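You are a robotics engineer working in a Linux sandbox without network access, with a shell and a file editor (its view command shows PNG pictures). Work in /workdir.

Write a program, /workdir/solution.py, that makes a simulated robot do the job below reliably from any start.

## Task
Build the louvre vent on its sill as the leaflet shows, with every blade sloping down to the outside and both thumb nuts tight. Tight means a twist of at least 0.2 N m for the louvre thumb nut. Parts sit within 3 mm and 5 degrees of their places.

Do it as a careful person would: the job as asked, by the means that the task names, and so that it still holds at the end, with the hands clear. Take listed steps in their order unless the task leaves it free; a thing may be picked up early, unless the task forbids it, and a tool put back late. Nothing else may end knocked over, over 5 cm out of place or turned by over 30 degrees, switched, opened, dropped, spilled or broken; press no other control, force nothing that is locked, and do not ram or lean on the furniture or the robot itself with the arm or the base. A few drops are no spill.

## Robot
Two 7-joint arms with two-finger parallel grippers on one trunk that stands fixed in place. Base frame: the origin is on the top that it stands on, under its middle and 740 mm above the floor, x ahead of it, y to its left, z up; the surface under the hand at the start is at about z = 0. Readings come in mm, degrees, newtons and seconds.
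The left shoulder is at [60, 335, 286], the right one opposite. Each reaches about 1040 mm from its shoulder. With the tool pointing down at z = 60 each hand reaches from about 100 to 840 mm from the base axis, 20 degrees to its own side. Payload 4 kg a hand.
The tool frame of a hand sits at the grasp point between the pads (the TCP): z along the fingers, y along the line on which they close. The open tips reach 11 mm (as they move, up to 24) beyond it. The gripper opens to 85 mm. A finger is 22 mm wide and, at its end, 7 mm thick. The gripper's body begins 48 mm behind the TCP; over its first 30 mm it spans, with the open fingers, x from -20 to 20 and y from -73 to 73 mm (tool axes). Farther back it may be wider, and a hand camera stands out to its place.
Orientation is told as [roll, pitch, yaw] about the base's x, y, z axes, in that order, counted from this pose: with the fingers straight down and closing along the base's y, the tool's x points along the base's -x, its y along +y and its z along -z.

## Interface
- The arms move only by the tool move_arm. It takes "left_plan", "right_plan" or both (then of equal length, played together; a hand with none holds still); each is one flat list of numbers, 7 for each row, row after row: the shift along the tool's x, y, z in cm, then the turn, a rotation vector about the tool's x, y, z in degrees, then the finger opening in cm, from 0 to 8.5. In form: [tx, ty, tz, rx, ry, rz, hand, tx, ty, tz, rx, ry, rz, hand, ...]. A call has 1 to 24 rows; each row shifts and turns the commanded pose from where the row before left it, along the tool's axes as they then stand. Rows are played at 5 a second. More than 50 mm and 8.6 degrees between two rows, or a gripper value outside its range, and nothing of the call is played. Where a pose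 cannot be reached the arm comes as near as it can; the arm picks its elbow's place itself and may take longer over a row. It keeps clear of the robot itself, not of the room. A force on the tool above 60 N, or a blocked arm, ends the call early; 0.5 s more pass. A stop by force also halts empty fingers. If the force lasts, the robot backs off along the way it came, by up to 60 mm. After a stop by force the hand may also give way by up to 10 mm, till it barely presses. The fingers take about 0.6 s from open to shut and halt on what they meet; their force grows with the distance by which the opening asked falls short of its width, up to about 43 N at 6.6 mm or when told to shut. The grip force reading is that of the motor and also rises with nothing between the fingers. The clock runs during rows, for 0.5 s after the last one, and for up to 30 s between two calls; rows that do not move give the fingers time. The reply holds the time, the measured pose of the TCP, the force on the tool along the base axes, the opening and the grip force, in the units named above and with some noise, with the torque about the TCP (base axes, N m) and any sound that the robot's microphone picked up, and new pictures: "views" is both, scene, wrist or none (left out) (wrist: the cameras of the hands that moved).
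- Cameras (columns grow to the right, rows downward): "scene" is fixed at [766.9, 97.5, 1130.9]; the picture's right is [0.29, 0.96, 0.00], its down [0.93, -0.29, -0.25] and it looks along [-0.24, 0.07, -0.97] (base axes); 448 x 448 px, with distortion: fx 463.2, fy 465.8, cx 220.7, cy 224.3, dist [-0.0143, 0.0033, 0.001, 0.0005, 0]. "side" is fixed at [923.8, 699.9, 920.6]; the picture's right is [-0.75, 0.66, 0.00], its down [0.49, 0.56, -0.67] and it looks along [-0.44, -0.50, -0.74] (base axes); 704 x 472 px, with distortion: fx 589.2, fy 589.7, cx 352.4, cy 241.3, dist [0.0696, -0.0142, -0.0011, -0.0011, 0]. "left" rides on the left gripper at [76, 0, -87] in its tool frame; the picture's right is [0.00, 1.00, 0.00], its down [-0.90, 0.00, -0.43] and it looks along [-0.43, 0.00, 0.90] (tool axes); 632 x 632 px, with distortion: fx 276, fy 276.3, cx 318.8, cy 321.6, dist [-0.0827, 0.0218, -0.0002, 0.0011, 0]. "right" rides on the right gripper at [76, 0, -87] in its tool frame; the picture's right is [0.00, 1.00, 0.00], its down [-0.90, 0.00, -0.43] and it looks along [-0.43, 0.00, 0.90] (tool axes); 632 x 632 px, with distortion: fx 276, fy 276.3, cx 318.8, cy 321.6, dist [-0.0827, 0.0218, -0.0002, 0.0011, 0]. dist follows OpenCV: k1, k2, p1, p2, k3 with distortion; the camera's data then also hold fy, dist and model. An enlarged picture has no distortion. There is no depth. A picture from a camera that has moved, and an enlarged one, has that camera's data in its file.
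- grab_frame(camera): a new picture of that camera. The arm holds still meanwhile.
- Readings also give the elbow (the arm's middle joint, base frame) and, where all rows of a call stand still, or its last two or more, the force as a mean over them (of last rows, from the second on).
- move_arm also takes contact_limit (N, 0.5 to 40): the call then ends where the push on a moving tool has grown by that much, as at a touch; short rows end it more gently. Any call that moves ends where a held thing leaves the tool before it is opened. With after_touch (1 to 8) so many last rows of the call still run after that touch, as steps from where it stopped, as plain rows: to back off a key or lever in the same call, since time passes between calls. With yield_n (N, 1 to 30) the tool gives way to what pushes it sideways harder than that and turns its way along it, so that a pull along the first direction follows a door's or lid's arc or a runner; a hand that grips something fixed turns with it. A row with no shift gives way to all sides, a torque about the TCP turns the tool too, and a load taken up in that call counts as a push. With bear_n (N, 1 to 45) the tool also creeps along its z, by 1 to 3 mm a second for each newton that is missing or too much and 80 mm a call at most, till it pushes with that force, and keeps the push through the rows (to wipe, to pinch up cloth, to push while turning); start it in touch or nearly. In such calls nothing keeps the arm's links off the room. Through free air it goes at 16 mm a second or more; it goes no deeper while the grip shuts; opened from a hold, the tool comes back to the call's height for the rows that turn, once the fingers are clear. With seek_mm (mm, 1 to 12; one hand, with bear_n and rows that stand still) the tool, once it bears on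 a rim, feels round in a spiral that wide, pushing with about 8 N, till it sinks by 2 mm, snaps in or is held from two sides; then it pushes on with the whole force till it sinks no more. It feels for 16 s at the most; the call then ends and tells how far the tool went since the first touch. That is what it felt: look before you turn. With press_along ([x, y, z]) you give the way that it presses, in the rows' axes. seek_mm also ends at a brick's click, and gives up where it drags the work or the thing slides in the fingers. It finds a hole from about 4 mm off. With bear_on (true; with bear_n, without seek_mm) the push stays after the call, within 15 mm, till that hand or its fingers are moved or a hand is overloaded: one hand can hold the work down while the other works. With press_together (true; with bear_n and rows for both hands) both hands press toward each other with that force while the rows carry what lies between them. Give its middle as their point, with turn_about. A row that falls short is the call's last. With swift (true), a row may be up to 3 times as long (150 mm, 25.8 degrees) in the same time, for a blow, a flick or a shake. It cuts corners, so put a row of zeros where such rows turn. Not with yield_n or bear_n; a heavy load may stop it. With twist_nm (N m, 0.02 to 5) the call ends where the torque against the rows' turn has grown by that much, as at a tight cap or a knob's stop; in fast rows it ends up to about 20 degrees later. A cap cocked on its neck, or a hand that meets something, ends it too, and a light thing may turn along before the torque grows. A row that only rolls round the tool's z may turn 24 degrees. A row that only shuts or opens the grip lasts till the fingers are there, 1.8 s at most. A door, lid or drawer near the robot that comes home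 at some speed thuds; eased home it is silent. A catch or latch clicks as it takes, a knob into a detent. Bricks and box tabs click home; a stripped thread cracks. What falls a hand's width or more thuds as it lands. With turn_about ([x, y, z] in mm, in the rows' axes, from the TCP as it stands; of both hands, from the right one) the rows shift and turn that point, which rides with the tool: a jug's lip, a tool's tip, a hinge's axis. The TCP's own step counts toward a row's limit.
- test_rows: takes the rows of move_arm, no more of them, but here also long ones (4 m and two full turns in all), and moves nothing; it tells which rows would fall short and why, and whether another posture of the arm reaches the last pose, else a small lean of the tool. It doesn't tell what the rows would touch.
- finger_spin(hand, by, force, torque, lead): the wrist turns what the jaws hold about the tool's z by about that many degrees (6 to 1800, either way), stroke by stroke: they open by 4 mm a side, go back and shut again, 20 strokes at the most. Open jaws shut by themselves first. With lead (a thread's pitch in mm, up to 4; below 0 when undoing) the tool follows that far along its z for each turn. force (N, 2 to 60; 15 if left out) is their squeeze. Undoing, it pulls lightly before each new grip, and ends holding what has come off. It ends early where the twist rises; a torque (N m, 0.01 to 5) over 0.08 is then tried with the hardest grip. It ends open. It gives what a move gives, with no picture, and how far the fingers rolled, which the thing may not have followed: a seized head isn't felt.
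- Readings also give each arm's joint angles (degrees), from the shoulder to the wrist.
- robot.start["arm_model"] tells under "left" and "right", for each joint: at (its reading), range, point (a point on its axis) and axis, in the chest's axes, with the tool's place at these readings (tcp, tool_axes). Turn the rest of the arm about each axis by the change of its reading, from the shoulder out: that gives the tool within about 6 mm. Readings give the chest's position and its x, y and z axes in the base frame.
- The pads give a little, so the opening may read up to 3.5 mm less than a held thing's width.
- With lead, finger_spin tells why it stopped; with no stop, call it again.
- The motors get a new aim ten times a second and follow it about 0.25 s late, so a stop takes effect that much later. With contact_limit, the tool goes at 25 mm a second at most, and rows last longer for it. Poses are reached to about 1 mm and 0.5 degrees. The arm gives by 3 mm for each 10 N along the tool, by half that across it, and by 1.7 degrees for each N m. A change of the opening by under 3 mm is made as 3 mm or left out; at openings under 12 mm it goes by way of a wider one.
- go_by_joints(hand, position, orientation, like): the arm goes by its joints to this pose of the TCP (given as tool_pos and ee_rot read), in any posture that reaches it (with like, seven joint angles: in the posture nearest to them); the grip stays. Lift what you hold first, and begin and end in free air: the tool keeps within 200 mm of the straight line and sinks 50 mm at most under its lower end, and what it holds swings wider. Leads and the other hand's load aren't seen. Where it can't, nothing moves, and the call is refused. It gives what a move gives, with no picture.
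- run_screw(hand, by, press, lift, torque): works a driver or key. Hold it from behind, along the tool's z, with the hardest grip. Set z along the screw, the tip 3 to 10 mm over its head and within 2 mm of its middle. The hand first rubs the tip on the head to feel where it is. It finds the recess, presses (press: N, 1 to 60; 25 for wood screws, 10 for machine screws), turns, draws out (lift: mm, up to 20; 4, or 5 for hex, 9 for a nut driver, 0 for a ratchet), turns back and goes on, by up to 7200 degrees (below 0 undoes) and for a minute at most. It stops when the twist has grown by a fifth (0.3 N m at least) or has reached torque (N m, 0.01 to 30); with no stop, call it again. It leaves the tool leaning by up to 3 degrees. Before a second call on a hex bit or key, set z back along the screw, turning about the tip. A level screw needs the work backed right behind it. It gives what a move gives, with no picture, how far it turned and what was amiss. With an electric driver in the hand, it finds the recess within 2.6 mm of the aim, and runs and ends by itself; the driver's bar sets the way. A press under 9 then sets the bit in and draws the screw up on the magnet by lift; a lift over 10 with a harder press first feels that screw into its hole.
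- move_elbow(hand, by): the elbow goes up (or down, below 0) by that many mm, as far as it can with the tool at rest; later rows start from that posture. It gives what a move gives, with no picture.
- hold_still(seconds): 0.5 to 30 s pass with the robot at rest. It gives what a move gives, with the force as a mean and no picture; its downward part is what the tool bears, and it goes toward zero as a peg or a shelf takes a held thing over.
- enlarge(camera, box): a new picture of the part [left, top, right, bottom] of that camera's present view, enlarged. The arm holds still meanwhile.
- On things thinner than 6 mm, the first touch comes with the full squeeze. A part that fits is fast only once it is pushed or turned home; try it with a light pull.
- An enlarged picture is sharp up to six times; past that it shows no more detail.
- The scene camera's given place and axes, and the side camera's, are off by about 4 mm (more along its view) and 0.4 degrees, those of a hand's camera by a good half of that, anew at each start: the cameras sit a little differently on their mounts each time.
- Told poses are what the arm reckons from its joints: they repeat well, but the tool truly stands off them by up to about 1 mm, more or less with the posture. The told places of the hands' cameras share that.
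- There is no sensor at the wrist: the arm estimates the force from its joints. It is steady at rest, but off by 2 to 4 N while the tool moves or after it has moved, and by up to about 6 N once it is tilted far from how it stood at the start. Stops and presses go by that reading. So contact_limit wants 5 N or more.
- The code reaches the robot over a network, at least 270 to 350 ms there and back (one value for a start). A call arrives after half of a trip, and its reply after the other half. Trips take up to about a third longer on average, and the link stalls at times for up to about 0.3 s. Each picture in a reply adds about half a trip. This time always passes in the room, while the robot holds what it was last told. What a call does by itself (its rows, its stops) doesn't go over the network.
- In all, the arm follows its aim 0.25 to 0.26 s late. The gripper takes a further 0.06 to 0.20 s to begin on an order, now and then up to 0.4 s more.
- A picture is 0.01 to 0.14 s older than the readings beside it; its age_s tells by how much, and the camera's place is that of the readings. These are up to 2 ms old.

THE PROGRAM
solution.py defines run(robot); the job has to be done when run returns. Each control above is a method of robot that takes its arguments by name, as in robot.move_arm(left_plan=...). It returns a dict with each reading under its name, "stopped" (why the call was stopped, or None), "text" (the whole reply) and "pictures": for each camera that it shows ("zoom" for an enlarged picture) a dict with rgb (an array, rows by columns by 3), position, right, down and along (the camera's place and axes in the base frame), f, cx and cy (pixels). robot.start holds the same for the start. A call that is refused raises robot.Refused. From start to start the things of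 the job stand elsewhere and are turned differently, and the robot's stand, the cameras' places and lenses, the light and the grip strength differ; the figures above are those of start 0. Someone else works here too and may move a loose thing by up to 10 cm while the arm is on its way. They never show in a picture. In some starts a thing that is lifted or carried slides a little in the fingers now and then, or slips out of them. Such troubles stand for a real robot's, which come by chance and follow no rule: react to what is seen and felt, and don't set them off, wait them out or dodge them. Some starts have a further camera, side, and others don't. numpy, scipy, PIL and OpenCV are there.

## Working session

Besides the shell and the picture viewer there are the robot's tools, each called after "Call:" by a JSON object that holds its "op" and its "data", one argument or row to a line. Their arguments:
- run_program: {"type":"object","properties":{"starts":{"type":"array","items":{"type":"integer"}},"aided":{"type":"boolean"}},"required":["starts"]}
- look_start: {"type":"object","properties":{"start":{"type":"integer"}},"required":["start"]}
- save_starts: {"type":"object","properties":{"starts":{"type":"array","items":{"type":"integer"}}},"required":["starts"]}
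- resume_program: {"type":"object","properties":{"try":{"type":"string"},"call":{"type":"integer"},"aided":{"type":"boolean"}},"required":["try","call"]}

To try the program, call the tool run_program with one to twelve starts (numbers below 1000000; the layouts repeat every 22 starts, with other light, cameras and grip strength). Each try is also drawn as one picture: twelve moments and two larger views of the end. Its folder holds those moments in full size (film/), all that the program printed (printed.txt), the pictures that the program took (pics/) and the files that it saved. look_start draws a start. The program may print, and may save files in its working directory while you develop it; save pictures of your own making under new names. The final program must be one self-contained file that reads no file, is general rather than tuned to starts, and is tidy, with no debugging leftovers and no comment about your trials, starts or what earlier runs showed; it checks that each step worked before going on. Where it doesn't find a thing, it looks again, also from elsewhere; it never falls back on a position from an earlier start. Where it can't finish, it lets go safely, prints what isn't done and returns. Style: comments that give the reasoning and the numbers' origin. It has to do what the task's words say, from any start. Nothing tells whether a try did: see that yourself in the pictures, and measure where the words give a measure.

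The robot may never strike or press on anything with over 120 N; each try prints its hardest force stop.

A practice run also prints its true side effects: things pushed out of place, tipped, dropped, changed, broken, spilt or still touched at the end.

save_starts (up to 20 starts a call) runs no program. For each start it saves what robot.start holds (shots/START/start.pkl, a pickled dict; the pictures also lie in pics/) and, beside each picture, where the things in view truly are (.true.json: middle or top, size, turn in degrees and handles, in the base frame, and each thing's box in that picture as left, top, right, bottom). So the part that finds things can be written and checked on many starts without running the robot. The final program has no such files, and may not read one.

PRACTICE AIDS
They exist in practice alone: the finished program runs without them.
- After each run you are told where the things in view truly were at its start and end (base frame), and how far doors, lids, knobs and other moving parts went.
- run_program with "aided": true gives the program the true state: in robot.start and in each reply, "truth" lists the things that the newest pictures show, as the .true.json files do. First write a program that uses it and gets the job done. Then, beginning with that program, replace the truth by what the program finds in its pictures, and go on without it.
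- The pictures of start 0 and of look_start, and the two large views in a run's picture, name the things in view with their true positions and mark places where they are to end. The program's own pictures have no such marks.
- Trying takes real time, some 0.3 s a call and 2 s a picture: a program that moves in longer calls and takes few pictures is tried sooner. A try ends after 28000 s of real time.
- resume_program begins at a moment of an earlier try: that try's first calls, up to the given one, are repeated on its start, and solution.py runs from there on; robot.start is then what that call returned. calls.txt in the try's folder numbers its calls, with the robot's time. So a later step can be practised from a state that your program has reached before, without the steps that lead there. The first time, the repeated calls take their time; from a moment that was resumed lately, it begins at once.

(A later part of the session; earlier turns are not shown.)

Call:
{"op": "run_program", "data": {
  "starts": [1120,1121,1122,1123,1124,1125,1126,1127,1128,1129]
}}

```text
start 1120: the program ran to its end; ended at 2028 s after 508 calls; force stops 0; side effects: none; picture: runs/035_start1120/film.png
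truly, at the start (base frame, mm): blade holder middle [612.0, -137.0, 20.0], turned 141.0 degrees; blade holder middle [362.0, 179.0, 20.0], turned 136.0 degrees; louvre blade middle [460.0, 65.0, 31.0], turned 145.0 degrees; blade holder middle [601.0, -308.0, 20.0], turned 117.0 degrees; blade holder middle [266.0, 229.0, 20.0], turned 145.0 degrees; louvre blade middle [440.0, 36.0, 31.0], turned 145.0 degrees; blade holder middle [570.0, -101.0, 20.0], turned 110.0 degrees; blade holder middle [293.0, 93.0, 20.0], turned 130.0 degrees; louvre blade middle [420.0, 7.0, 31.0], turned 145.0 degrees; blade holder middle [507.0, -252.0, 20.0], turned 139.0 degrees; blade holder middle [252.0, 139.0, 20.0], turned 127.0 degrees; louvre blade middle [400.0, -21.0, 31.0], turned 145.0 degrees; louvre head middle [135.0, 226.0, 6.0], turned -146.0 degrees; jamb channel middle [505.0, -335.0, 80.0], turned 148.0 degrees; jamb channel middle [145.0, -54.0, 80.0], turned -43.0 degrees; louvre thumb nut middle [684.0, -402.0, 8.0], turned 146.0 degrees
truly, at the end (base frame, mm): blade holder middle [414.0, -202.0, 40.0], turned 135.0 degrees; blade holder middle [264.0, -51.0, 160.0], turned 135.0 degrees; louvre blade middle [340.0, -127.0, 161.0], turned -45.0 degrees; blade holder middle [414.0, -202.0, 120.0], turned 135.0 degrees; blade holder middle [264.0, -51.0, 40.0], turned 135.0 degrees; louvre blade middle [339.0, -127.0, 121.0], turned -45.0 degrees; blade holder middle [414.0, -202.0, 80.0], turned 135.0 degrees; blade holder middle [264.0, -51.0, 120.0], turned 135.0 degrees; louvre blade middle [340.0, -127.0, 81.0], turned -45.0 degrees; blade holder middle [415.0, -202.0, 160.0], turned 135.0 degrees; blade holder middle [264.0, -51.0, 80.0], turned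 135.0 degrees; louvre blade middle [340.0, -127.0, 41.0], turned -45.0 degrees; louvre head middle [339.0, -126.0, 179.0], turned -45.0 degrees; jamb channel middle [416.0, -204.0, 100.0], turned 135.0 degrees; jamb channel middle [263.0, -50.0, 100.0], turned -45.0 degrees; louvre thumb nut middle [260.0, -47.0, 193.0], turned -106.0 degrees
setback: a black holder is not where it was
The louvre vent is built and both nuts are tight.

start 1121: the program ran to its end; ended at 1890 s after 492 calls; force stops 0; side effects: none; picture: runs/035_start1121/film.png
truly, at the start (base frame, mm): blade holder middle [627.0, -90.0, 20.0], turned 143.0 degrees; blade holder middle [349.0, 64.0, 20.0], turned 116.0 degrees; louvre blade middle [516.0, 1.0, 31.0], turned 140.0 degrees; blade holder middle [671.0, -222.0, 20.0], turned 161.0 degrees; blade holder middle [325.0, 118.0, 20.0], turned 134.0 degrees; louvre blade middle [493.0, -26.0, 31.0], turned 140.0 degrees; blade holder middle [508.0, -222.0, 20.0], turned 159.0 degrees; blade holder middle [261.0, 68.0, 20.0], turned 147.0 degrees; louvre blade middle [471.0, -53.0, 31.0], turned 140.0 degrees; blade holder middle [571.0, -249.0, 20.0], turned 171.0 degrees; blade holder middle [331.0, 201.0, 20.0], turned 137.0 degrees; louvre blade middle [448.0, -80.0, 31.0], turned 140.0 degrees; louvre head middle [130.0, 140.0, 6.0], turned -127.0 degrees; jamb channel middle [480.0, -293.0, 80.0], turned 125.0 degrees; jamb channel middle [197.0, 34.0, 80.0], turned -11.0 degrees; louvre thumb nut middle [736.0, -203.0, 8.0], turned 136.0 degrees
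truly, at the end (base frame, mm): blade holder middle [415.0, -202.0, 80.0], turned 135.0 degrees; blade holder middle [265.0, -52.0, 80.0], turned 135.0 degrees; louvre blade middle [339.0, -127.0, 161.0], turned 135.0 degrees; blade holder middle [415.0, -202.0, 40.0], turned 135.0 degrees; blade holder middle [265.0, -52.0, 120.0], turned 135.0 degrees; louvre blade middle [340.0, -127.0, 121.0], turned 135.0 degrees; blade holder middle [415.0, -202.0, 160.0], turned 135.0 degrees; blade holder middle [265.0, -52.0, 160.0], turned 135.0 degrees; louvre blade middle [340.0, -127.0, 81.0], turned 135.0 degrees; blade holder middle [415.0, -202.0, 120.0], turned 135.0 degrees; blade holder middle [265.0, -52.0, 40.0], turned 135.0 degrees; louvre blade middle [340.0, -127.0, 41.0], turned 135.0 degrees; louvre head middle [340.0, -126.0, 179.0], turned -45.0 degrees; jamb channel middle [264.0, -50.0, 100.0], turned -45.0 degrees; jamb channel middle [417.0, -203.0, 100.0], turned 135.0 degrees; louvre thumb nut middle [419.0, -206.0, 193.0], turned -174.0 degrees
setback: it slipped out of the right hand
The louvre vent is built and both nuts are tight.

start 1122: the program ran to its end; ended at 2232 s after 561 calls; force stops 0; side effects: none; picture: runs/035_start1122/film.png
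truly, at the start (base frame, mm): blade holder middle [568.0, -8.0, 20.0], turned 81.0 degrees; blade holder middle [545.0, 348.0, 20.0], turned 82.0 degrees; louvre blade middle [577.0, 144.0, 31.0], turned 96.0 degrees; blade holder middle [546.0, -104.0, 20.0], turned 98.0 degrees; blade holder middle [572.0, 438.0, 20.0], turned 75.0 degrees; louvre blade middle [542.0, 140.0, 31.0], turned 96.0 degrees; blade holder middle [427.0, -37.0, 20.0], turned 76.0 degrees; blade holder middle [333.0, 381.0, 20.0], turned 125.0 degrees; louvre blade middle [508.0, 136.0, 31.0], turned 96.0 degrees; blade holder middle [490.0, -32.0, 20.0], turned 101.0 degrees; blade holder middle [425.0, 378.0, 20.0], turned 92.0 degrees; louvre blade middle [473.0, 132.0, 31.0], turned 96.0 degrees; louvre head middle [311.0, 529.0, 6.0], turned 163.0 degrees; jamb channel middle [358.0, -49.0, 80.0], turned 120.0 degrees; jamb channel middle [455.0, 296.0, 80.0], turned -81.0 degrees; louvre thumb nut middle [477.0, -140.0, 8.0], turned 72.0 degrees
truly, at the end (base frame, mm): blade holder middle [350.0, 63.0, 80.0], turned 90.0 degrees; blade holder middle [350.0, 276.0, 40.0], turned 90.0 degrees; louvre blade middle [350.0, 170.0, 161.0], turned -90.0 degrees; blade holder middle [350.0, 63.0, 40.0], turned 90.0 degrees; blade holder middle [351.0, 276.0, 120.0], turned 90.0 degrees; louvre blade middle [350.0, 170.0, 121.0], turned 90.0 degrees; blade holder middle [350.0, 64.0, 160.0], turned 90.0 degrees; blade holder middle [351.0, 276.0, 160.0], turned 90.0 degrees; louvre blade middle [350.0, 170.0, 81.0], turned -90.0 degrees; blade holder middle [350.0, 63.0, 120.0], turned 90.0 degrees; blade holder middle [350.0, 276.0, 80.0], turned 90.0 degrees; louvre blade middle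 [350.0, 170.0, 41.0], turned -90.0 degrees; louvre head middle [350.0, 169.0, 179.0], turned -90.0 degrees; jamb channel middle [351.0, 278.0, 100.0], turned -90.0 degrees; jamb channel middle [350.0, 62.0, 100.0], turned 90.0 degrees; louvre thumb nut middle [350.0, 58.0, 193.0], turned 139.0 degrees
The louvre vent is built and both nuts are tight.

start 1123: the program ran to its end; ended at 1803 s after 474 calls; force stops 0; side effects: none; picture: runs/035_start1123/film.png
truly, at the start (base frame, mm): blade holder middle [574.0, -108.0, 20.0], turned 99.0 degrees; blade holder middle [353.0, 153.0, 20.0], turned 165.0 degrees; louvre blade middle [475.0, 4.0, 31.0], turned 135.0 degrees; blade holder middle [673.0, -238.0, 20.0], turned 133.0 degrees; blade holder middle [271.0, 207.0, 20.0], turned 136.0 degrees; louvre blade middle [450.0, -21.0, 31.0], turned 135.0 degrees; blade holder middle [524.0, -241.0, 20.0], turned 141.0 degrees; blade holder middle [218.0, 53.0, 20.0], turned 148.0 degrees; louvre blade middle [426.0, -46.0, 31.0], turned 135.0 degrees; blade holder middle [592.0, -289.0, 20.0], turned 128.0 degrees; blade holder middle [253.0, 140.0, 20.0], turned 146.0 degrees; louvre blade middle [401.0, -71.0, 31.0], turned 135.0 degrees; louvre head middle [172.0, 211.0, 6.0], turned -131.0 degrees; jamb channel middle [464.0, -302.0, 80.0], turned 102.0 degrees; jamb channel middle [141.0, -53.0, 80.0], turned -75.0 degrees; louvre thumb nut middle [745.0, -304.0, 8.0], turned 142.0 degrees
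truly, at the end (base frame, mm): blade holder middle [415.0, -202.0, 120.0], turned 135.0 degrees; blade holder middle [264.0, -52.0, 40.0], turned 135.0 degrees; louvre blade middle [339.0, -127.0, 161.0], turned 135.0 degrees; blade holder middle [415.0, -201.0, 80.0], turned 135.0 degrees; blade holder middle [264.0, -52.0, 120.0], turned 135.0 degrees; louvre blade middle [339.0, -127.0, 121.0], turned 135.0 degrees; blade holder middle [415.0, -202.0, 160.0], turned 135.0 degrees; blade holder middle [264.0, -52.0, 160.0], turned 135.0 degrees; louvre blade middle [339.0, -127.0, 81.0], turned 135.0 degrees; blade holder middle [415.0, -201.0, 40.0], turned 135.0 degrees; blade holder middle [264.0, -52.0, 80.0], turned 135.0 degrees; louvre blade middle [340.0, -127.0, 41.0], turned 135.0 degrees; louvre head middle [339.0, -126.0, 179.0], turned -45.0 degrees; jamb channel middle [416.0, -202.0, 100.0], turned 135.0 degrees; jamb channel middle [263.0, -50.0, 100.0], turned -45.0 degrees; louvre thumb nut middle [419.0, -206.0, 193.0], turned -116.0 degrees
The louvre vent is built and both nuts are tight.

start 1124: the program ran to its end; ended at 2108 s after 534 calls; force stops 0; side effects: none; picture: runs/035_start1124/film.png
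truly, at the start (base frame, mm): blade holder middle [593.0, -63.0, 20.0], turned 161.0 degrees; blade holder middle [322.0, 145.0, 20.0], turned 141.0 degrees; louvre blade middle [452.0, 23.0, 31.0], turned 137.0 degrees; blade holder middle [664.0, -210.0, 20.0], turned 153.0 degrees; blade holder middle [244.0, 223.0, 20.0], turned 134.0 degrees; louvre blade middle [429.0, -3.0, 31.0], turned 137.0 degrees; blade holder middle [581.0, -147.0, 20.0], turned 119.0 degrees; blade holder middle [255.0, 78.0, 20.0], turned 151.0 degrees; louvre blade middle [405.0, -28.0, 31.0], turned 137.0 degrees; blade holder middle [594.0, -267.0, 20.0], turned 135.0 degrees; blade holder middle [209.0, 125.0, 20.0], turned 106.0 degrees; louvre blade middle [381.0, -54.0, 31.0], turned 137.0 degrees; louvre head middle [123.0, 212.0, 6.0], turned -141.0 degrees; jamb channel middle [489.0, -257.0, 80.0], turned 126.0 degrees; jamb channel middle [114.0, -2.0, 80.0], turned -74.0 degrees; louvre thumb nut middle [696.0, -289.0, 8.0], turned 131.0 degrees
truly, at the end (base frame, mm): blade holder middle [415.0, -202.0, 80.0], turned 135.0 degrees; blade holder middle [264.0, -52.0, 80.0], turned 135.0 degrees; louvre blade middle [340.0, -127.0, 161.0], turned -45.0 degrees; blade holder middle [415.0, -202.0, 160.0], turned 135.0 degrees; blade holder middle [264.0, -52.0, 40.0], turned 135.0 degrees; louvre blade middle [340.0, -127.0, 121.0], turned -45.0 degrees; blade holder middle [415.0, -202.0, 40.0], turned 135.0 degrees; blade holder middle [264.0, -52.0, 120.0], turned 135.0 degrees; louvre blade middle [340.0, -127.0, 81.0], turned -45.0 degrees; blade holder middle [415.0, -202.0, 120.0], turned 135.0 degrees; blade holder middle [264.0, -52.0, 160.0], turned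 135.0 degrees; louvre blade middle [340.0, -128.0, 41.0], turned -45.0 degrees; louvre head middle [340.0, -127.0, 179.0], turned -45.0 degrees; jamb channel middle [263.0, -50.0, 100.0], turned -45.0 degrees; jamb channel middle [417.0, -203.0, 100.0], turned 135.0 degrees; louvre thumb nut middle [419.0, -206.0, 193.0], turned -171.0 degrees
setback: a black holder is not where it was
The louvre vent is built and both nuts are tight.

start 1125: the program ran to its end; ended at 1906 s after 494 calls; force stops 0; side effects: none; picture: runs/035_start1125/film.png
truly, at the start (base frame, mm): blade holder middle [596.0, -156.0, 20.0], turned 135.0 degrees; blade holder middle [335.0, 36.0, 20.0], turned 159.0 degrees; louvre blade middle [519.0, -18.0, 31.0], turned 117.0 degrees; blade holder middle [650.0, -267.0, 20.0], turned 140.0 degrees; blade holder middle [363.0, 151.0, 20.0], turned 117.0 degrees; louvre blade middle [488.0, -34.0, 31.0], turned 117.0 degrees; blade holder middle [531.0, -217.0, 20.0], turned 136.0 degrees; blade holder middle [293.0, 113.0, 20.0], turned 138.0 degrees; louvre blade middle [456.0, -50.0, 31.0], turned 117.0 degrees; blade holder middle [611.0, -224.0, 20.0], turned 135.0 degrees; blade holder middle [172.0, 124.0, 20.0], turned 129.0 degrees; louvre blade middle [425.0, -66.0, 31.0], turned 117.0 degrees; louvre head middle [154.0, 225.0, 6.0], turned -130.0 degrees; jamb channel middle [578.0, -308.0, 80.0], turned 125.0 degrees; jamb channel middle [219.0, 22.0, 80.0], turned -48.0 degrees; louvre thumb nut middle [644.0, -385.0, 8.0], turned 147.0 degrees
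truly, at the end (base frame, mm): blade holder middle [415.0, -202.0, 80.0], turned 135.0 degrees; blade holder middle [264.0, -52.0, 120.0], turned 135.0 degrees; louvre blade middle [339.0, -127.0, 161.0], turned 135.0 degrees; blade holder middle [415.0, -202.0, 160.0], turned 135.0 degrees; blade holder middle [264.0, -52.0, 40.0], turned 135.0 degrees; louvre blade middle [339.0, -127.0, 121.0], turned 135.0 degrees; blade holder middle [415.0, -202.0, 120.0], turned 135.0 degrees; blade holder middle [264.0, -52.0, 80.0], turned 135.0 degrees; louvre blade middle [339.0, -127.0, 81.0], turned 135.0 degrees; blade holder middle [415.0, -202.0, 40.0], turned 135.0 degrees; blade holder middle [264.0, -52.0, 160.0], turned 135.0 degrees; louvre blade middle [339.0, -127.0, 41.0], turned 135.0 degrees; louvre head middle [339.0, -126.0, 179.0], turned -45.0 degrees; jamb channel middle [416.0, -203.0, 100.0], turned 135.0 degrees; jamb channel middle [263.0, -51.0, 100.0], turned -45.0 degrees; louvre thumb nut middle [260.0, -47.0, 193.0], turned 132.0 degrees
The louvre vent is built and both nuts are tight.

start 1126: the program ran to its end; ended at 1777 s after 462 calls; force stops 0; side effects: none; picture: runs/035_start1126/film.png
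truly, at the start (base frame, mm): blade holder middle [613.0, -134.0, 20.0], turned 132.0 degrees; blade holder middle [380.0, 96.0, 20.0], turned 149.0 degrees; louvre blade middle [535.0, 8.0, 31.0], turned 134.0 degrees; blade holder middle [661.0, -297.0, 20.0], turned 129.0 degrees; blade holder middle [275.0, 211.0, 20.0], turned 141.0 degrees; louvre blade middle [510.0, -17.0, 31.0], turned 134.0 degrees; blade holder middle [555.0, -168.0, 20.0], turned 149.0 degrees; blade holder middle [282.0, 107.0, 20.0], turned 139.0 degrees; louvre blade middle [485.0, -41.0, 31.0], turned 134.0 degrees; blade holder middle [620.0, -244.0, 20.0], turned 168.0 degrees; blade holder middle [338.0, 148.0, 20.0], turned 129.0 degrees; louvre blade middle [460.0, -66.0, 31.0], turned 134.0 degrees; louvre head middle [97.0, 169.0, 6.0], turned -117.0 degrees; jamb channel middle [443.0, -310.0, 80.0], turned 139.0 degrees; jamb channel middle [147.0, -2.0, 80.0], turned -28.0 degrees; louvre thumb nut middle [537.0, -272.0, 8.0], turned 102.0 degrees
truly, at the end (base frame, mm): blade holder middle [415.0, -202.0, 160.0], turned 135.0 degrees; blade holder middle [265.0, -51.0, 80.0], turned 135.0 degrees; louvre blade middle [340.0, -127.0, 161.0], turned -45.0 degrees; blade holder middle [415.0, -202.0, 80.0], turned 135.0 degrees; blade holder middle [265.0, -51.0, 40.0], turned 135.0 degrees; louvre blade middle [340.0, -127.0, 121.0], turned -45.0 degrees; blade holder middle [415.0, -202.0, 120.0], turned 135.0 degrees; blade holder middle [265.0, -51.0, 160.0], turned 135.0 degrees; louvre blade middle [339.0, -127.0, 81.0], turned -45.0 degrees; blade holder middle [415.0, -202.0, 40.0], turned 135.0 degrees; blade holder middle [265.0, -51.0, 120.0], turned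 135.0 degrees; louvre blade middle [340.0, -127.0, 41.0], turned -45.0 degrees; louvre head middle [340.0, -127.0, 179.0], turned -45.0 degrees; jamb channel middle [416.0, -203.0, 100.0], turned 135.0 degrees; jamb channel middle [264.0, -50.0, 100.0], turned -45.0 degrees; louvre thumb nut middle [260.0, -48.0, 193.0], turned -149.0 degrees
The louvre vent is built and both nuts are tight.

start 1127: the program ran to its end; ended at 1851 s after 470 calls; force stops 0; side effects: none; picture: runs/035_start1127/film.png
truly, at the start (base frame, mm): blade holder middle [627.0, -102.0, 20.0], turned 135.0 degrees; blade holder middle [331.0, 157.0, 20.0], turned 130.0 degrees; louvre blade middle [480.0, 12.0, 31.0], turned 121.0 degrees; blade holder middle [660.0, -152.0, 20.0], turned 135.0 degrees; blade holder middle [311.0, 213.0, 20.0], turned 117.0 degrees; louvre blade middle [450.0, -6.0, 31.0], turned 121.0 degrees; blade holder middle [555.0, -185.0, 20.0], turned 145.0 degrees; blade holder middle [188.0, 70.0, 20.0], turned 138.0 degrees; louvre blade middle [420.0, -24.0, 31.0], turned 121.0 degrees; blade holder middle [493.0, -260.0, 20.0], turned 141.0 degrees; blade holder middle [145.0, 111.0, 20.0], turned 133.0 degrees; louvre blade middle [390.0, -42.0, 31.0], turned 121.0 degrees; louvre head middle [68.0, 180.0, 6.0], turned -139.0 degrees; jamb channel middle [533.0, -360.0, 80.0], turned 121.0 degrees; jamb channel middle [139.0, -72.0, 80.0], turned -49.0 degrees; louvre thumb nut middle [653.0, -252.0, 8.0], turned 116.0 degrees
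truly, at the end (base frame, mm): blade holder middle [415.0, -202.0, 40.0], turned 135.0 degrees; blade holder middle [264.0, -52.0, 80.0], turned 135.0 degrees; louvre blade middle [340.0, -128.0, 161.0], turned -45.0 degrees; blade holder middle [415.0, -202.0, 80.0], turned 135.0 degrees; blade holder middle [264.0, -52.0, 40.0], turned 135.0 degrees; louvre blade middle [340.0, -128.0, 121.0], turned -45.0 degrees; blade holder middle [415.0, -202.0, 120.0], turned 135.0 degrees; blade holder middle [264.0, -52.0, 160.0], turned 135.0 degrees; louvre blade middle [340.0, -128.0, 81.0], turned -45.0 degrees; blade holder middle [415.0, -202.0, 160.0], turned 135.0 degrees; blade holder middle [264.0, -52.0, 120.0], turned 135.0 degrees; louvre blade middle [340.0, -128.0, 41.0], turned -45.0 degrees; louvre head middle [339.0, -127.0, 179.0], turned -45.0 degrees; jamb channel middle [416.0, -203.0, 100.0], turned 135.0 degrees; jamb channel middle [263.0, -51.0, 100.0], turned -45.0 degrees; louvre thumb nut middle [260.0, -48.0, 193.0], turned -134.0 degrees
The louvre vent is built and both nuts are tight.

start 1128: the program ran to its end; ended at 4958 s after 896 calls; force stops 0; side effects: none; picture: runs/035_start1128/film.png
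truly, at the start (base frame, mm): blade holder middle [298.0, -160.0, 20.0], turned 27.0 degrees; blade holder middle [458.0, 84.0, 20.0], turned 55.0 degrees; louvre blade middle [394.0, -48.0, 31.0], turned 50.0 degrees; blade holder middle [103.0, -240.0, 20.0], turned 57.0 degrees; blade holder middle [531.0, 152.0, 20.0], turned 61.0 degrees; louvre blade middle [367.0, -26.0, 31.0], turned 50.0 degrees; blade holder middle [153.0, -119.0, 20.0], turned 46.0 degrees; blade holder middle [429.0, 146.0, 20.0], turned 37.0 degrees; louvre blade middle [340.0, -4.0, 31.0], turned 50.0 degrees; blade holder middle [186.0, -172.0, 20.0], turned 7.0 degrees; blade holder middle [463.0, 205.0, 20.0], turned 40.0 degrees; louvre blade middle [313.0, 19.0, 31.0], turned 50.0 degrees; louvre head middle [469.0, 392.0, 6.0], turned 107.0 degrees; jamb channel middle [71.0, -87.0, 80.0], turned 22.0 degrees; jamb channel middle [347.0, 341.0, 80.0], turned -136.0 degrees; louvre thumb nut middle [21.0, -174.0, 8.0], turned 8.0 degrees
truly, at the end (base frame, mm): blade holder middle [151.0, 9.0, 80.0], turned 45.0 degrees; blade holder middle [301.0, 159.0, 160.0], turned 45.0 degrees; louvre blade middle [225.0, 84.0, 161.0], turned 45.0 degrees; blade holder middle [151.0, 9.0, 40.0], turned 45.0 degrees; blade holder middle [301.0, 160.0, 40.0], turned 45.0 degrees; louvre blade middle [226.0, 85.0, 121.0], turned 45.0 degrees; blade holder middle [151.0, 9.0, 120.0], turned 45.0 degrees; blade holder middle [301.0, 159.0, 120.0], turned 45.0 degrees; louvre blade middle [226.0, 85.0, 81.0], turned 45.0 degrees; blade holder middle [151.0, 9.0, 160.0], turned 45.0 degrees; blade holder middle [301.0, 160.0, 80.0], turned 45.0 degrees; louvre blade middle [226.0, 85.0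, 41.0], turned 45.0 degrees; louvre head middle [226.0, 85.0, 179.0], turned 45.0 degrees; jamb channel middle [150.0, 8.0, 100.0], turned 45.0 degrees; jamb channel middle [303.0, 161.0, 100.0], turned -135.0 degrees; louvre thumb nut middle [305.0, 164.0, 193.0], turned 130.0 degrees
black holder: it has slid in the fingers
black holder: it has slid in the fingers
setback: the black holder did not get to its place
setback: it slipped out of the left hand
setback: it slipped out of the left hand
setback: the nut is not where it was
setback: the nut is not where it was
setback: the nut is not seen in its place
setback: no nut is to be found
setback: no nut is to be found
setback: the nut stands -3 mm over the head; the turning ended so: None
setback: the nut stands -3 mm over the head; the turning ended so: None
setback: the nut stands -2 mm over the head; the turning ended so: None
setback: the nut stands -3 mm over the head; the turning ended so: None
setback: the nut stands -2 mm over the head; the turning ended so: None
setback: the nut stands -3 mm over the head; the turning ended so: None
setback: the nut stands -2 mm over the head; the turning ended so: None
Stopped: too many tries.
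Not done: tightening the nuts.

start 1129: the program ran to its end; ended at 2513 s after 616 calls; force stops 0; side effects: none; picture: runs/035_start1129/film.png
truly, at the start (base frame, mm): blade holder middle [247.0, -159.0, 20.0], turned 47.0 degrees; blade holder middle [479.0, 93.0, 20.0], turned 46.0 degrees; louvre blade middle [384.0, -38.0, 31.0], turned 63.0 degrees; blade holder middle [214.0, -247.0, 20.0], turned 27.0 degrees; blade holder middle [569.0, 142.0, 20.0], turned 29.0 degrees; louvre blade middle [352.0, -22.0, 31.0], turned 63.0 degrees; blade holder middle [168.0, -109.0, 20.0], turned 71.0 degrees; blade holder middle [417.0, 126.0, 20.0], turned 52.0 degrees; louvre blade middle [321.0, -7.0, 31.0], turned 63.0 degrees; blade holder middle [64.0, -196.0, 20.0], turned 45.0 degrees; blade holder middle [462.0, 177.0, 20.0], turned 38.0 degrees; louvre blade middle [290.0, 9.0, 31.0], turned 63.0 degrees; louvre head middle [499.0, 322.0, 6.0], turned 147.0 degrees; jamb channel middle [54.0, -95.0, 80.0], turned 37.0 degrees; jamb channel middle [391.0, 253.0, 80.0], turned -115.0 degrees; louvre thumb nut middle [144.0, -275.0, 8.0], turned 17.0 degrees
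truly, at the end (base frame, mm): blade holder middle [150.0, 10.0, 80.0], turned 45.0 degrees; blade holder middle [301.0, 160.0, 160.0], turned 45.0 degrees; louvre blade middle [226.0, 86.0, 161.0], turned -135.0 degrees; blade holder middle [151.0, 10.0, 40.0], turned 45.0 degrees; blade holder middle [301.0, 160.0, 40.0], turned 45.0 degrees; louvre blade middle [225.0, 85.0, 121.0], turned -135.0 degrees; blade holder middle [150.0, 10.0, 120.0], turned 45.0 degrees; blade holder middle [301.0, 160.0, 80.0], turned 45.0 degrees; louvre blade middle [226.0, 85.0, 81.0], turned -135.0 degrees; blade holder middle [150.0, 10.0, 160.0], turned 45.0 degrees; blade holder middle [301.0, 160.0, 120.0], turned 45.0 degrees; louvre blade middle [226.0, 85.0, 41.0], turned -135.0 degrees; louvre head middle [226.0, 85.0, 179.0], turned -135.0 degrees; jamb channel middle [302.0, 161.0, 100.0], turned -135.0 degrees; jamb channel middle [149.0, 8.0, 100.0], turned 45.0 degrees; louvre thumb nut middle [306.0, 164.0, 193.0], turned 97.0 degrees
black holder: it does not go on
black holder: it does not go on
setback: the black holder did not get to its place
setback: it slipped out of the left hand
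channel: it does not slide on
setback: it slipped out of the left hand
The louvre vent is built and both nuts are tight.
```

```bash
cd /workdir && cmp solution.py final_0250.py && echo same; cat t49.py; cat t51.py; python3 t49.py 035; ls runs/035_start1128; cat runs/035_start1128/printed.txt
```

```text
same
import glob,os,cv2,numpy as np,sys
runs=sorted(glob.glob(f'runs/{sys.argv[1]}_start*')); top=[]; nuts=[]
for r in runs:
    last=cv2.imread(sorted(glob.glob(r+'/film/*.png'))[-1]); f=last.astype(int)
    g=((f[...,1]-f[...,2]>25)&(f[...,1]>1.5*f[...,2])).astype(np.uint8)
    g=cv2.dilate(g,np.ones((9,9))); n,lab,st,c=cv2.connectedComponentsWithStats(g)
    H,W=g.shape; k=1+np.argmax(st[1:,4]*(np.linalg.norm(c[1:]-(W/2,H/2),axis=1)<0.33*H)); h=int(H*0.2)
    im=cv2.resize(cv2.getRectSubPix(last,(2*h,2*h),tuple(map(float,c[k]))),(300,300),interpolation=cv2.INTER_CUBIC)
    cv2.putText(im,r[-4:],(4,18),0,0.6,(255,255,255),2); top.append(im)
    z=sorted(glob.glob(r+'/pics/*zoom.png'),key=lambda f:int(os.path.basename(f).split('_')[0]))
    nuts.append(np.hstack([cv2.resize(cv2.imread(f),(150,150)) for f in (z[-3],z[-1])]))
g=lambda a:[np.hstack(a[i:i+5]) for i in (0,5)]
A,B=g(top),g(nuts)
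cv2.imwrite('v/ends.png',np.vstack([A[0],B[0],A[1],B[1]]))
import glob,cv2,numpy as np,sys
run,cols,size=sys.argv[1],int(sys.argv[2]),int(sys.argv[3]); out=[]
for k in sys.argv[4:]:
    f=glob.glob(f'runs/{run}/pics/{int(k):03d}_*.png')[0]; im=cv2.resize(cv2.imread(f),(size,size),interpolation=cv2.INTER_AREA)
    cv2.putText(im,k,(4,16),0,0.55,(0,0,255),2); out.append(im)
out+=[out[0]*0]*(-len(out)%cols)
cv2.imwrite('v/a.png',np.vstack([np.hstack(out[i:i+cols]) for i in range(0,len(out),cols)]))
calls.txt
film
film.png
pics
printed.txt
solution.py
black holder: it has slid in the fingers
black holder: it has slid in the fingers
setback: the black holder did not get to its place
setback: it slipped out of the left hand
setback: it slipped out of the left hand
setback: the nut is not where it was
setback: the nut is not where it was
setback: the nut is not seen in its place
setback: no nut is to be found
setback: no nut is to be found
setback: the nut stands -3 mm over the head; the turning ended so: None
setback: the nut stands -3 mm over the head; the turning ended so: None
setback: the nut stands -2 mm over the head; the turning ended so: None
setback: the nut stands -3 mm over the head; the turning ended so: None
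setback: the nut stands -2 mm over the head; the turning ended so: None
setback: the nut stands -3 mm over the head; the turning ended so: None
setback: the nut stands -2 mm over the head; the turning ended so: None
Stopped: too many tries.
Not done: tightening the nuts.
```

View /workdir/runs/035_start1128/film.png

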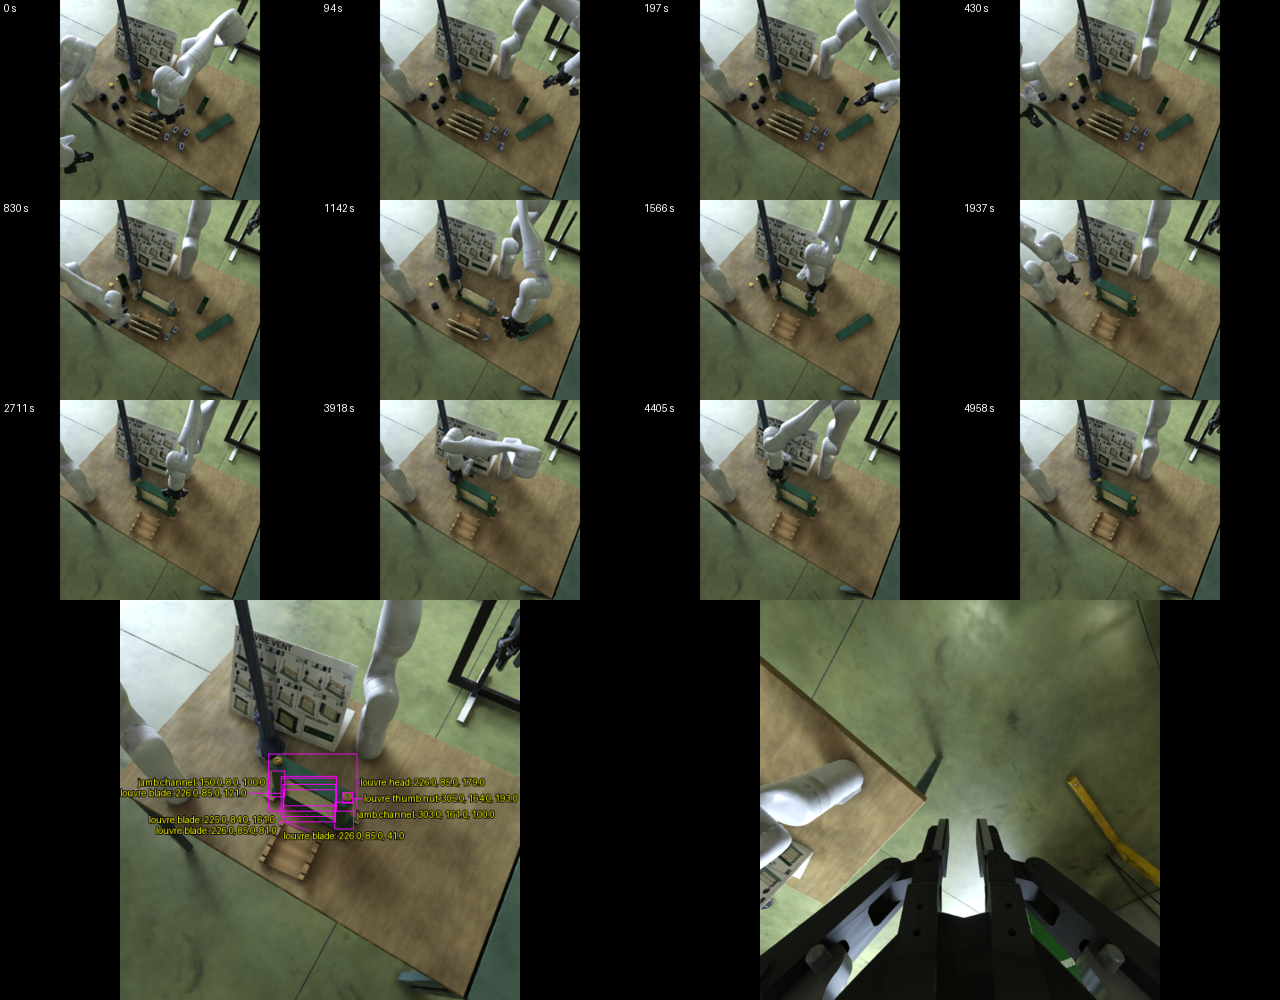

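```bash
cd /workdir && sed -n 110,314p src/g_build.py
```

```text
    def stands(self, part, spot, quarters):
        """The poses in which the part has room on this spot, so many quarter turns off upright.
        For no spot: in the rack's free slots."""
        if spot is None:
            poses = [slot @ turn(Z, yaw) for slot in self.slots for yaw in (0, 180)]
        else:
            poses = [pose(spot) @ turn(Z, yaw) @ T for T in resting(part.kind) if quarter_turns(part.kind, T) == quarters
                     for yaw in range(0, 360, 45)]
        around = np.concatenate([t.boxes() for t in self.others(part) if spot is not None or t.kind != 'rack'])
        least = 2 if spot is None else 8
        return [T for T in poses if hand_clearance(T[None], part.shape.boxes, around, -np.inf)[0] > least]

    def relay(self, part, ways):
        """A plan that sets the part down where it can be taken better, and more upright if it has
        fallen over; or None.  It is worth as much as its worse half."""
        if not next(self.plans(part, [part.pose], [way_down(T) for T in twins(part.kind, part.pose)], False), None):
            return None
        lying = quarter_turns(part.kind, part.pose)
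        best = None
        # Failing a quarter turn toward upright, it is moved as it lies to where there is room for that.
        for quarters in sorted({max(lying - 1, 0), lying}):
            for spot in [None] * (part.kind == 'blade') + self.free_spots(part):
                goals = [way_down(T) for T in self.stands(part, spot, quarters - 1)] if quarters else ways
                stands, onward = self.stands(part, spot, quarters), {}
                for plan in itertools.islice(self.plans(part, stands, goals, not quarters), 100):
                    for T in twins(part.kind, plan.start)[:2]:
                        onward.setdefault(T.round(3).tobytes(), way_down(T)._replace(merit=np.sqrt(plan.merit)))
                # A quarter turn is a gain even where the next move is not yet in sight.
                for T in stands * (quarters < lying):
                    onward.setdefault(T.round(3).tobytes(), way_down(T)._replace(merit=0.3))
                plan = next(self.plans(part, [part.pose], list(onward.values()), False), None)
                if plan and (not best or plan.merit > best.merit):
                    best = plan
                if best and best.merit > 0.2:
                    return best
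            if best and best.merit > 0.03:
                break
        return best

    def make_room(self, part, ways):
        """A neighbour that stands in the part's way and a plan that moves it off; or None."""
        def gap(other):
            return min(np.linalg.norm(other.middle() - p) for p in (part.middle(), ways[0].poses[-1][:3, 3]))

        for other in sorted((t for t in self.loose if t is not part), key=gap)[:6]:
            self.remove(other)
            helps = next(self.plans(part, [part.pose], ways, True), None) or self.relay(part, ways)
            self.add(other)
            if helps:
                spots = sorted(self.free_spots(other), key=lambda spot: -np.linalg.norm(spot - other.middle()))
                aside = [way_down(T)._replace(merit=0.9 ** k)
                         for k, spot in enumerate([None] * (other.kind == 'blade') + spots)
                         for quarters in range(quarter_turns(other.kind, other.pose) + 1)
                         for T in self.stands(other, spot, quarters) if distance(T, other.pose) > 30]
                plan = next(self.plans(other, [other.pose], aside, False), None)
                if plan:
                    return other, plan
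        return None

    def choose(self, kind, ways):
        """What to move next toward this step: a part, its plan, and whether that is the step itself."""
        parts = [t for t in self.loose if t.kind == kind]
        options = [(part, next(self.plans(part, [part.pose], ways, True), None)) for part in parts]
        options = [(part, plan, True) for part, plan in options if plan]
        if options and kind == 'blade':
            # The blade next to the sill goes first: the louvre soon stands in the hand's way.
            return min(options, key=lambda o: distance(o[0].pose, self.sill.pose) + 500 * (o[1].merit < 0.1))
        if options:
            return max(options, key=lambda o: o[1].merit)
        for part in sorted(parts, key=lambda t: quarter_turns(kind, t.pose)):
            plan = self.relay(part, ways)
            if plan:
                return part, plan, False
        for part in parts:
            other = self.make_room(part, ways)
            if other:
                return *other, False
        raise Trouble(f'no way to fit a {kind}' if parts else f'no {kind} is to be found')

    # Moving a part.

    def go(self, arm, *goals, **options):
        """A move that should touch nothing."""
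        stopped = arm.move(*goals, contact_limit=GUARD, **options)
        if stopped:
            raise Trouble(f'the {arm.name} hand was stopped: {stopped}')

    def back_out(self, arm):
        """Takes the hand back to the height of travel by the way that it came."""
        while arm.back:
            stopped = all(arm.move(arm.back[-1], contact_limit=force) for force in (GUARD, 25, 35))
            # Next to its own shoulder the arm does not rise all the way; above all things is enough.
            if stopped and hand_clearance(arm.tool[None], np.r_[hand_boxes(round(arm.gap)), arm.load], (), CEILING)[0] < 0:
                raise Trouble(f'the {arm.name} hand is stuck')
            arm.back.pop()

    def look_round(self, arm):
        """A picture before the hand goes down.  Someone may have moved something into its way."""
        picture, known = self.look(arm), len(self.missing)
        self.watch([picture])
        if len(self.missing) > known:
            raise Trouble(f'a {self.missing[-1].kind} is not where it was')
        return picture

    def pick(self, part, plan):
        arm, grasp = plan.arm, plan.grasp
        part.pose = plan.start
        self.travel(arm, plan.pick)
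        arm.back = [arm.tool]
        for height, reach in ((55, 6), (0, 4)):
            if not self.locate(part, [self.look_round(arm)], reach):
                self.failed.append(plan)
                self.lose(part)
                raise Trouble(f'the {part.kind} is not where it was')
            arm.settle()
            arm.back.append(arm.tool)
            stopped = arm.move(shift(z=height) @ part.pose @ grasp.tool, opening=grasp.opening, contact_limit=GUARD)
            if stopped:
                self.failed.append(plan)
                self.lose(part)
                raise Trouble(f'the hand met something over the {part.kind}: {stopped}')
        arm.move(opening=max(grasp.width - 8, 0), rest=1)
        if not arm.grips(grasp.width):
            gap = arm.gap
            arm.let_go(grasp.opening)
            self.failed.append(plan)
            self.lose(part)
            raise Trouble(f'the fingers closed to {gap} mm on the {part.kind}')
        self.remove(part)
        arm.load, arm.width = held_boxes(part.shape, grasp), grasp.width
        arm.back = [way_in(part.shape, grasp, [part.pose])[0]]
        self.hold = Hold(arm, part, grasp)

    def frame_error(self, picture, without=None):
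        """How far this picture puts the sill and what is on it from their known place.  What the
        arm reckons in this posture is off by as much, so goals near the sill are moved alike."""
        built = [t for t in [self.sill] + self.fitted if t is not without]
        others = in_the_way([t for t in self.things if t not in built], self.sill.shape, self.sill.pose, [picture])
        error, share = refine([picture], joined(built), picture.bias, (1, 1, 1, 0.15, 0.15, 0.15), 2, others, picture.frame)
        note('frame', share, apart(self.sill.pose @ shift(z=180), error @ self.sill.pose @ shift(z=180)))
        # A standing frame shows two thirds of its edges or more in their places, a tipped one under half.
        self.tipped |= share < 0.55 and picture.dist is not None and len(self.fitted) <= STEPS.index(('head', 0, 0))
        return error if share > 0.4 else picture.bias

    def place(self, part, plan, fitting):
        arm, grasp = plan.arm, plan.grasp
        self.travel(arm, plan.place)
        picture = self.look_round(arm)
        error = self.frame_error(picture) if fitting else np.eye(4)
        slide, share = self.hold.slide()
        if fitting and self.tipped:
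            raise Trouble('the sill does not stand as it did')
        if fitting and share <= 0.45:
            raise Trouble('it is not seen clearly in the fingers')
        # A small slide is allowed for; but a blade's is hard to measure, and a large one leaves a poor hold.
        most = (2, 2, 3, 2, 2, 2) if edge_on(grasp) else (15, 4, 12, 4, 20, 4)
        if fitting and (np.abs(apart(np.eye(4), slide)) > most).any():
            raise Trouble('it has slid in the fingers')
        held = slide @ self.hold.sits if share > 0.45 else self.hold.sits
        goals = [error @ T @ inverse(held) for T in plan.way.poses]
        arm.back = [arm.tool]
        arm.settle()
        self.go(arm, goals[0])
        arm.back.append(goals[0])
        arm.settle()
        (getattr(self, 'fit_' + part.kind.split()[-1]) if fitting else self.set_down)(arm, *goals[1:])
        note('at seat', apart(goals[-1] @ held, arm.tool @ held))
        arm.let_go(grasp.opening)
        part.pose = plan.way.poses[-1]
        self.add(part)
        arm.back = way_out(grasp, arm.tool)[:0:-1]

    def carry(self, part, plan, fitting):
        """Brings a part to its place.  One that will not go there is put back."""
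        arm = plan.arm
        self.pick(part, plan)
        undo = plan._replace(way=way_down(part.pose), place=plan.pick)
        for goal in (plan, plan, undo, undo):
            try:
                self.back_out(arm)
                self.place(part, goal, fitting and goal is plan)
                break
            except Slipped:
                part.pose = arm.tool @ inverse(plan.grasp.tool)
                self.missing.append(part)
                arm.let_go(plan.grasp.opening)
                raise
            except Trouble as trouble:
                print(f'{part.kind}: {trouble}')
        if arm.width:
            self.put_down(arm)
            self.missing.append(part)
        self.back_out(arm)
        if goal is undo:
            self.failed.append(plan)
            raise Trouble(f'the {part.kind} did not get to its place')

    def put_down(self, arm):
        """The last resort: what the hand holds goes straight down till it touches, and is let go."""
        arm.back.append(arm.tool)
        arm.move(shift(z=-hand_clearance(arm.tool[None], arm.load, (), most=np.inf)[0] - 2) @ arm.tool, contact_limit=TOUCH)
        arm.let_go(arm.width + 16)

    # Fitting.  Each gets the tool's poses along the rest of the part's way.
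```

```bash
cd /workdir && sed -n 398,700p src/g_build.py
```

```text
    def next_seat(self):
        step = STEPS[len(self.fitted)]
        return self.sill.pose @ (shift(z=THREAD_START - NUT_FOOT - 1) if step[0] == 'nut' else np.eye(4)) @ seat_of(*step)

    def accept(self, part):
        part.pose, part.faint = self.next_seat(), False
        self.remove(part)
        self.things.append(part)
        self.fitted.append(part)

    def advance(self):
        """Does the next step of the leaflet, or a move that prepares it."""
        step = STEPS[len(self.fitted)]
        for part in self.loose:
            if part.kind == step[0] and misfit(part.shape, part.pose, self.next_seat()) < 3:
                return self.accept(part)    # a search has found it right where it belongs
        ways = [Way([self.sill.pose @ T for T in way.poses], way.merit) for way in ways_to(*step)]
        part, plan, fitting = self.choose(step[0], ways)
        note('PLAN', step, part.kind, fitting, plan.arm.name, plan.merit, 'lean', lean_of(plan.start @ plan.grasp.tool), lean_of(plan.way.poses[-1] @ plan.grasp.tool), part.middle())
        self.carry(part, plan, fitting)
        if fitting:
            if not self.seated(part, [self.look(plan.arm)]):
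                self.lose(part)
                raise Trouble(f'the {part.kind} is not seen in its place')
            self.accept(part)

    def right_sill(self):
        """A knock can leave the sill wedged between its stops, tipped by up to 9 degrees.  Fingers
        that shut where a stud belongs push it upright; then they press it down."""
        self.tipped = False
        obstacles = np.concatenate([POLE] + [t.boxes() for t in self.others(self.sill)])
        for side in (1, -1):
            options, grasps = [], pinches(np.array([side * POST_X, 0, 190]), Y, 6, -Z, (0, -20, 20), 4, room=39)
            for arm, grasp in itertools.product(self.arms, grasps):
                tools = way_out(grasp, self.sill.pose @ grasp.tool)[::-1]
                posture, merit = best_posture(arm, tools, np.r_[obstacles, PARKING[-arm.side]])
                options.append((merit * room_for(grasp, tools, obstacles), arm, posture, tools[-1]))
            merit, arm, posture, tool = max(options, key=lambda o: o[0])
            if merit > 0:
                self.travel(arm, posture)
                arm.back = [arm.tool]
                self.go(arm, tool, opening=85)
                for opening in (60, 45, 30, 15, 3):
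                    arm.move(opening=opening, rest=1)
                arm.move(shift(z=-6) @ tool, step=1.5, contact_limit=TOUCH)
                arm.let_go(40)
                self.back_out(arm)

    def regroup(self):
        """After a setback: the hands come up, and what is missing is looked for, first in its place."""
        for arm in self.arms:
            self.back_out(arm)
        if self.tipped:
            self.right_sill()
        if len(self.fitted) < len(STEPS):
            kind = STEPS[len(self.fitted)][0]
            middle = carry(self.next_seat(), SHAPES[kind].middle)
            for part in [t for t in self.missing if t.kind == kind and np.linalg.norm((t.middle() - middle)[:2]) < 50][:1]:
                if self.seated(part, self.close_views(middle, 0.7 * part.shape.radius + 15)):
                    self.missing.remove(part)
                    self.accept(part)
        self.hunt()

    def tighten(self, nut):
        """Spins a nut down its stud till it takes the torque, and makes sure that it then sits on the head."""
        plan = next(self.plans(nut, [nut.pose], [way_down(T) for T in twins('nut', nut.pose)], True), None)
        if not plan:
            raise Trouble('no hand gets at the nut')
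        arm, grasp = plan.arm, plan.grasp
        self.travel(arm, plan.pick)
        arm.back = [arm.tool]
        error = self.frame_error(self.look(arm), nut)
        picture = self.look(arm, nut.middle() + block(*[(-18, 18)] * 3))
        T, share = refine([picture], nut.shape, error @ plan.start, (1, 1, 3, 0, 0, 0), 4, self.hiding(nut, [picture]))
        note('nut', share, apart(error @ plan.start, T))
        debug([picture], 'nut', T)
        if share < 0.5:
            self.lose(nut)
            raise Trouble('the nut is not on its stud')

        def spin(degrees, torque):
            # Strokes that slip let the hand creep off the nut, so each call begins from its middle.
            arm.settle()
            self.go(arm, T @ grasp.tool @ turn(Z, apart(T @ grasp.tool, arm.tool)[5]), opening=grasp.opening)
            stopped = arm.call('finger_spin', hand=arm.name, by=degrees, torque=torque, lead=1)
            T[2, 3] = max(T[2, 3] - abs(arm.reply['fingers rolled']) / 360, NUT_FOOT)
            return stopped

        # The M6 thread has a pitch of 1 mm: the nut has six turns to go, and a call makes two or three.
        stopped = next(filter(None, (spin(1800, TIGHT) for _ in range(4))), None)
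        spin(90, TIGHTER)
        arm.settle()
        arm.let_go(grasp.opening)
        arm.back = way_out(grasp, arm.tool)[:0:-1]
        self.back_out(arm)
        T = refine([self.look(arm, nut.middle() + block(*[(-18, 18)] * 3))], nut.shape, T, (1, 1, 3, 0, 0, 0), 4)[0]
        nut.pose = shift(z=T[2, 3] - nut.pose[2, 3]) @ nut.pose
        note('tightened', T[2, 3])
        slipped_at = re.search(r'about ([\d.]+) N m', str(stopped))
        tight = float(slipped_at[1]) >= TIGHT if slipped_at else 'torque' in str(stopped)
        if not tight or T[2, 3] > NUT_FOOT + 3:
            raise Trouble(f'the nut stands {T[2, 3] - NUT_FOOT:.0f} mm over the head; the turning ended so: {stopped}')

    def build(self):
        self.survey()
        self.setback = bool(self.missing)
        self.carry_on()

    def carry_on(self):
        tries = collections.Counter()
        while self.twists:
            stage = len(self.fitted), len(self.twists)
            tries[stage] += 1
            if tries[stage] > TRIES:
                raise Trouble('too many tries')
            note('STAGE', self)
            try:
                if self.setback or self.tipped:
                    self.setback = False
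                    self.regroup()
                elif len(self.fitted) < len(STEPS):
                    self.advance()
                else:
                    seat = self.sill.pose @ seat_of('nut', self.twists[0], 0)
                    self.tighten(min(self.fitted[-2:], key=lambda nut: distance(nut.pose, seat)))
                    self.twists.pop(0)
            except Trouble as trouble:
                print(f'setback: {trouble}')
                self.setback = True

    def withdraw(self):
        """Leaves the hands empty and clear."""
        for arm in self.arms:
            with contextlib.suppress(Trouble):
                if arm.width:
                    self.put_down(arm)
            with contextlib.suppress(Trouble):
                self.back_out(arm)
        for arm in self.arms:
            with contextlib.suppress(Trouble):
                self.park(arm)

    def undone(self):
        parts = [f'{kind} {level + 1}' if kind.endswith(('holder', 'blade')) else kind
                 for kind, _, level in STEPS[len(self.fitted):]]
        return ', '.join(parts + ['tightening the nuts'] * bool(self.twists))


def run(robot):
    job = Job(robot)
    try:
        job.build()
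    except Exception as trouble:    # whatever has gone wrong, the hands still have to let go and get clear
        note('STOP')
        print(f'Stopped: {trouble}.')
    job.withdraw()
    print(f'Not done: {job.undone()}.' if job.twists else 'The louvre vent is built and both nuts are tight.')
```

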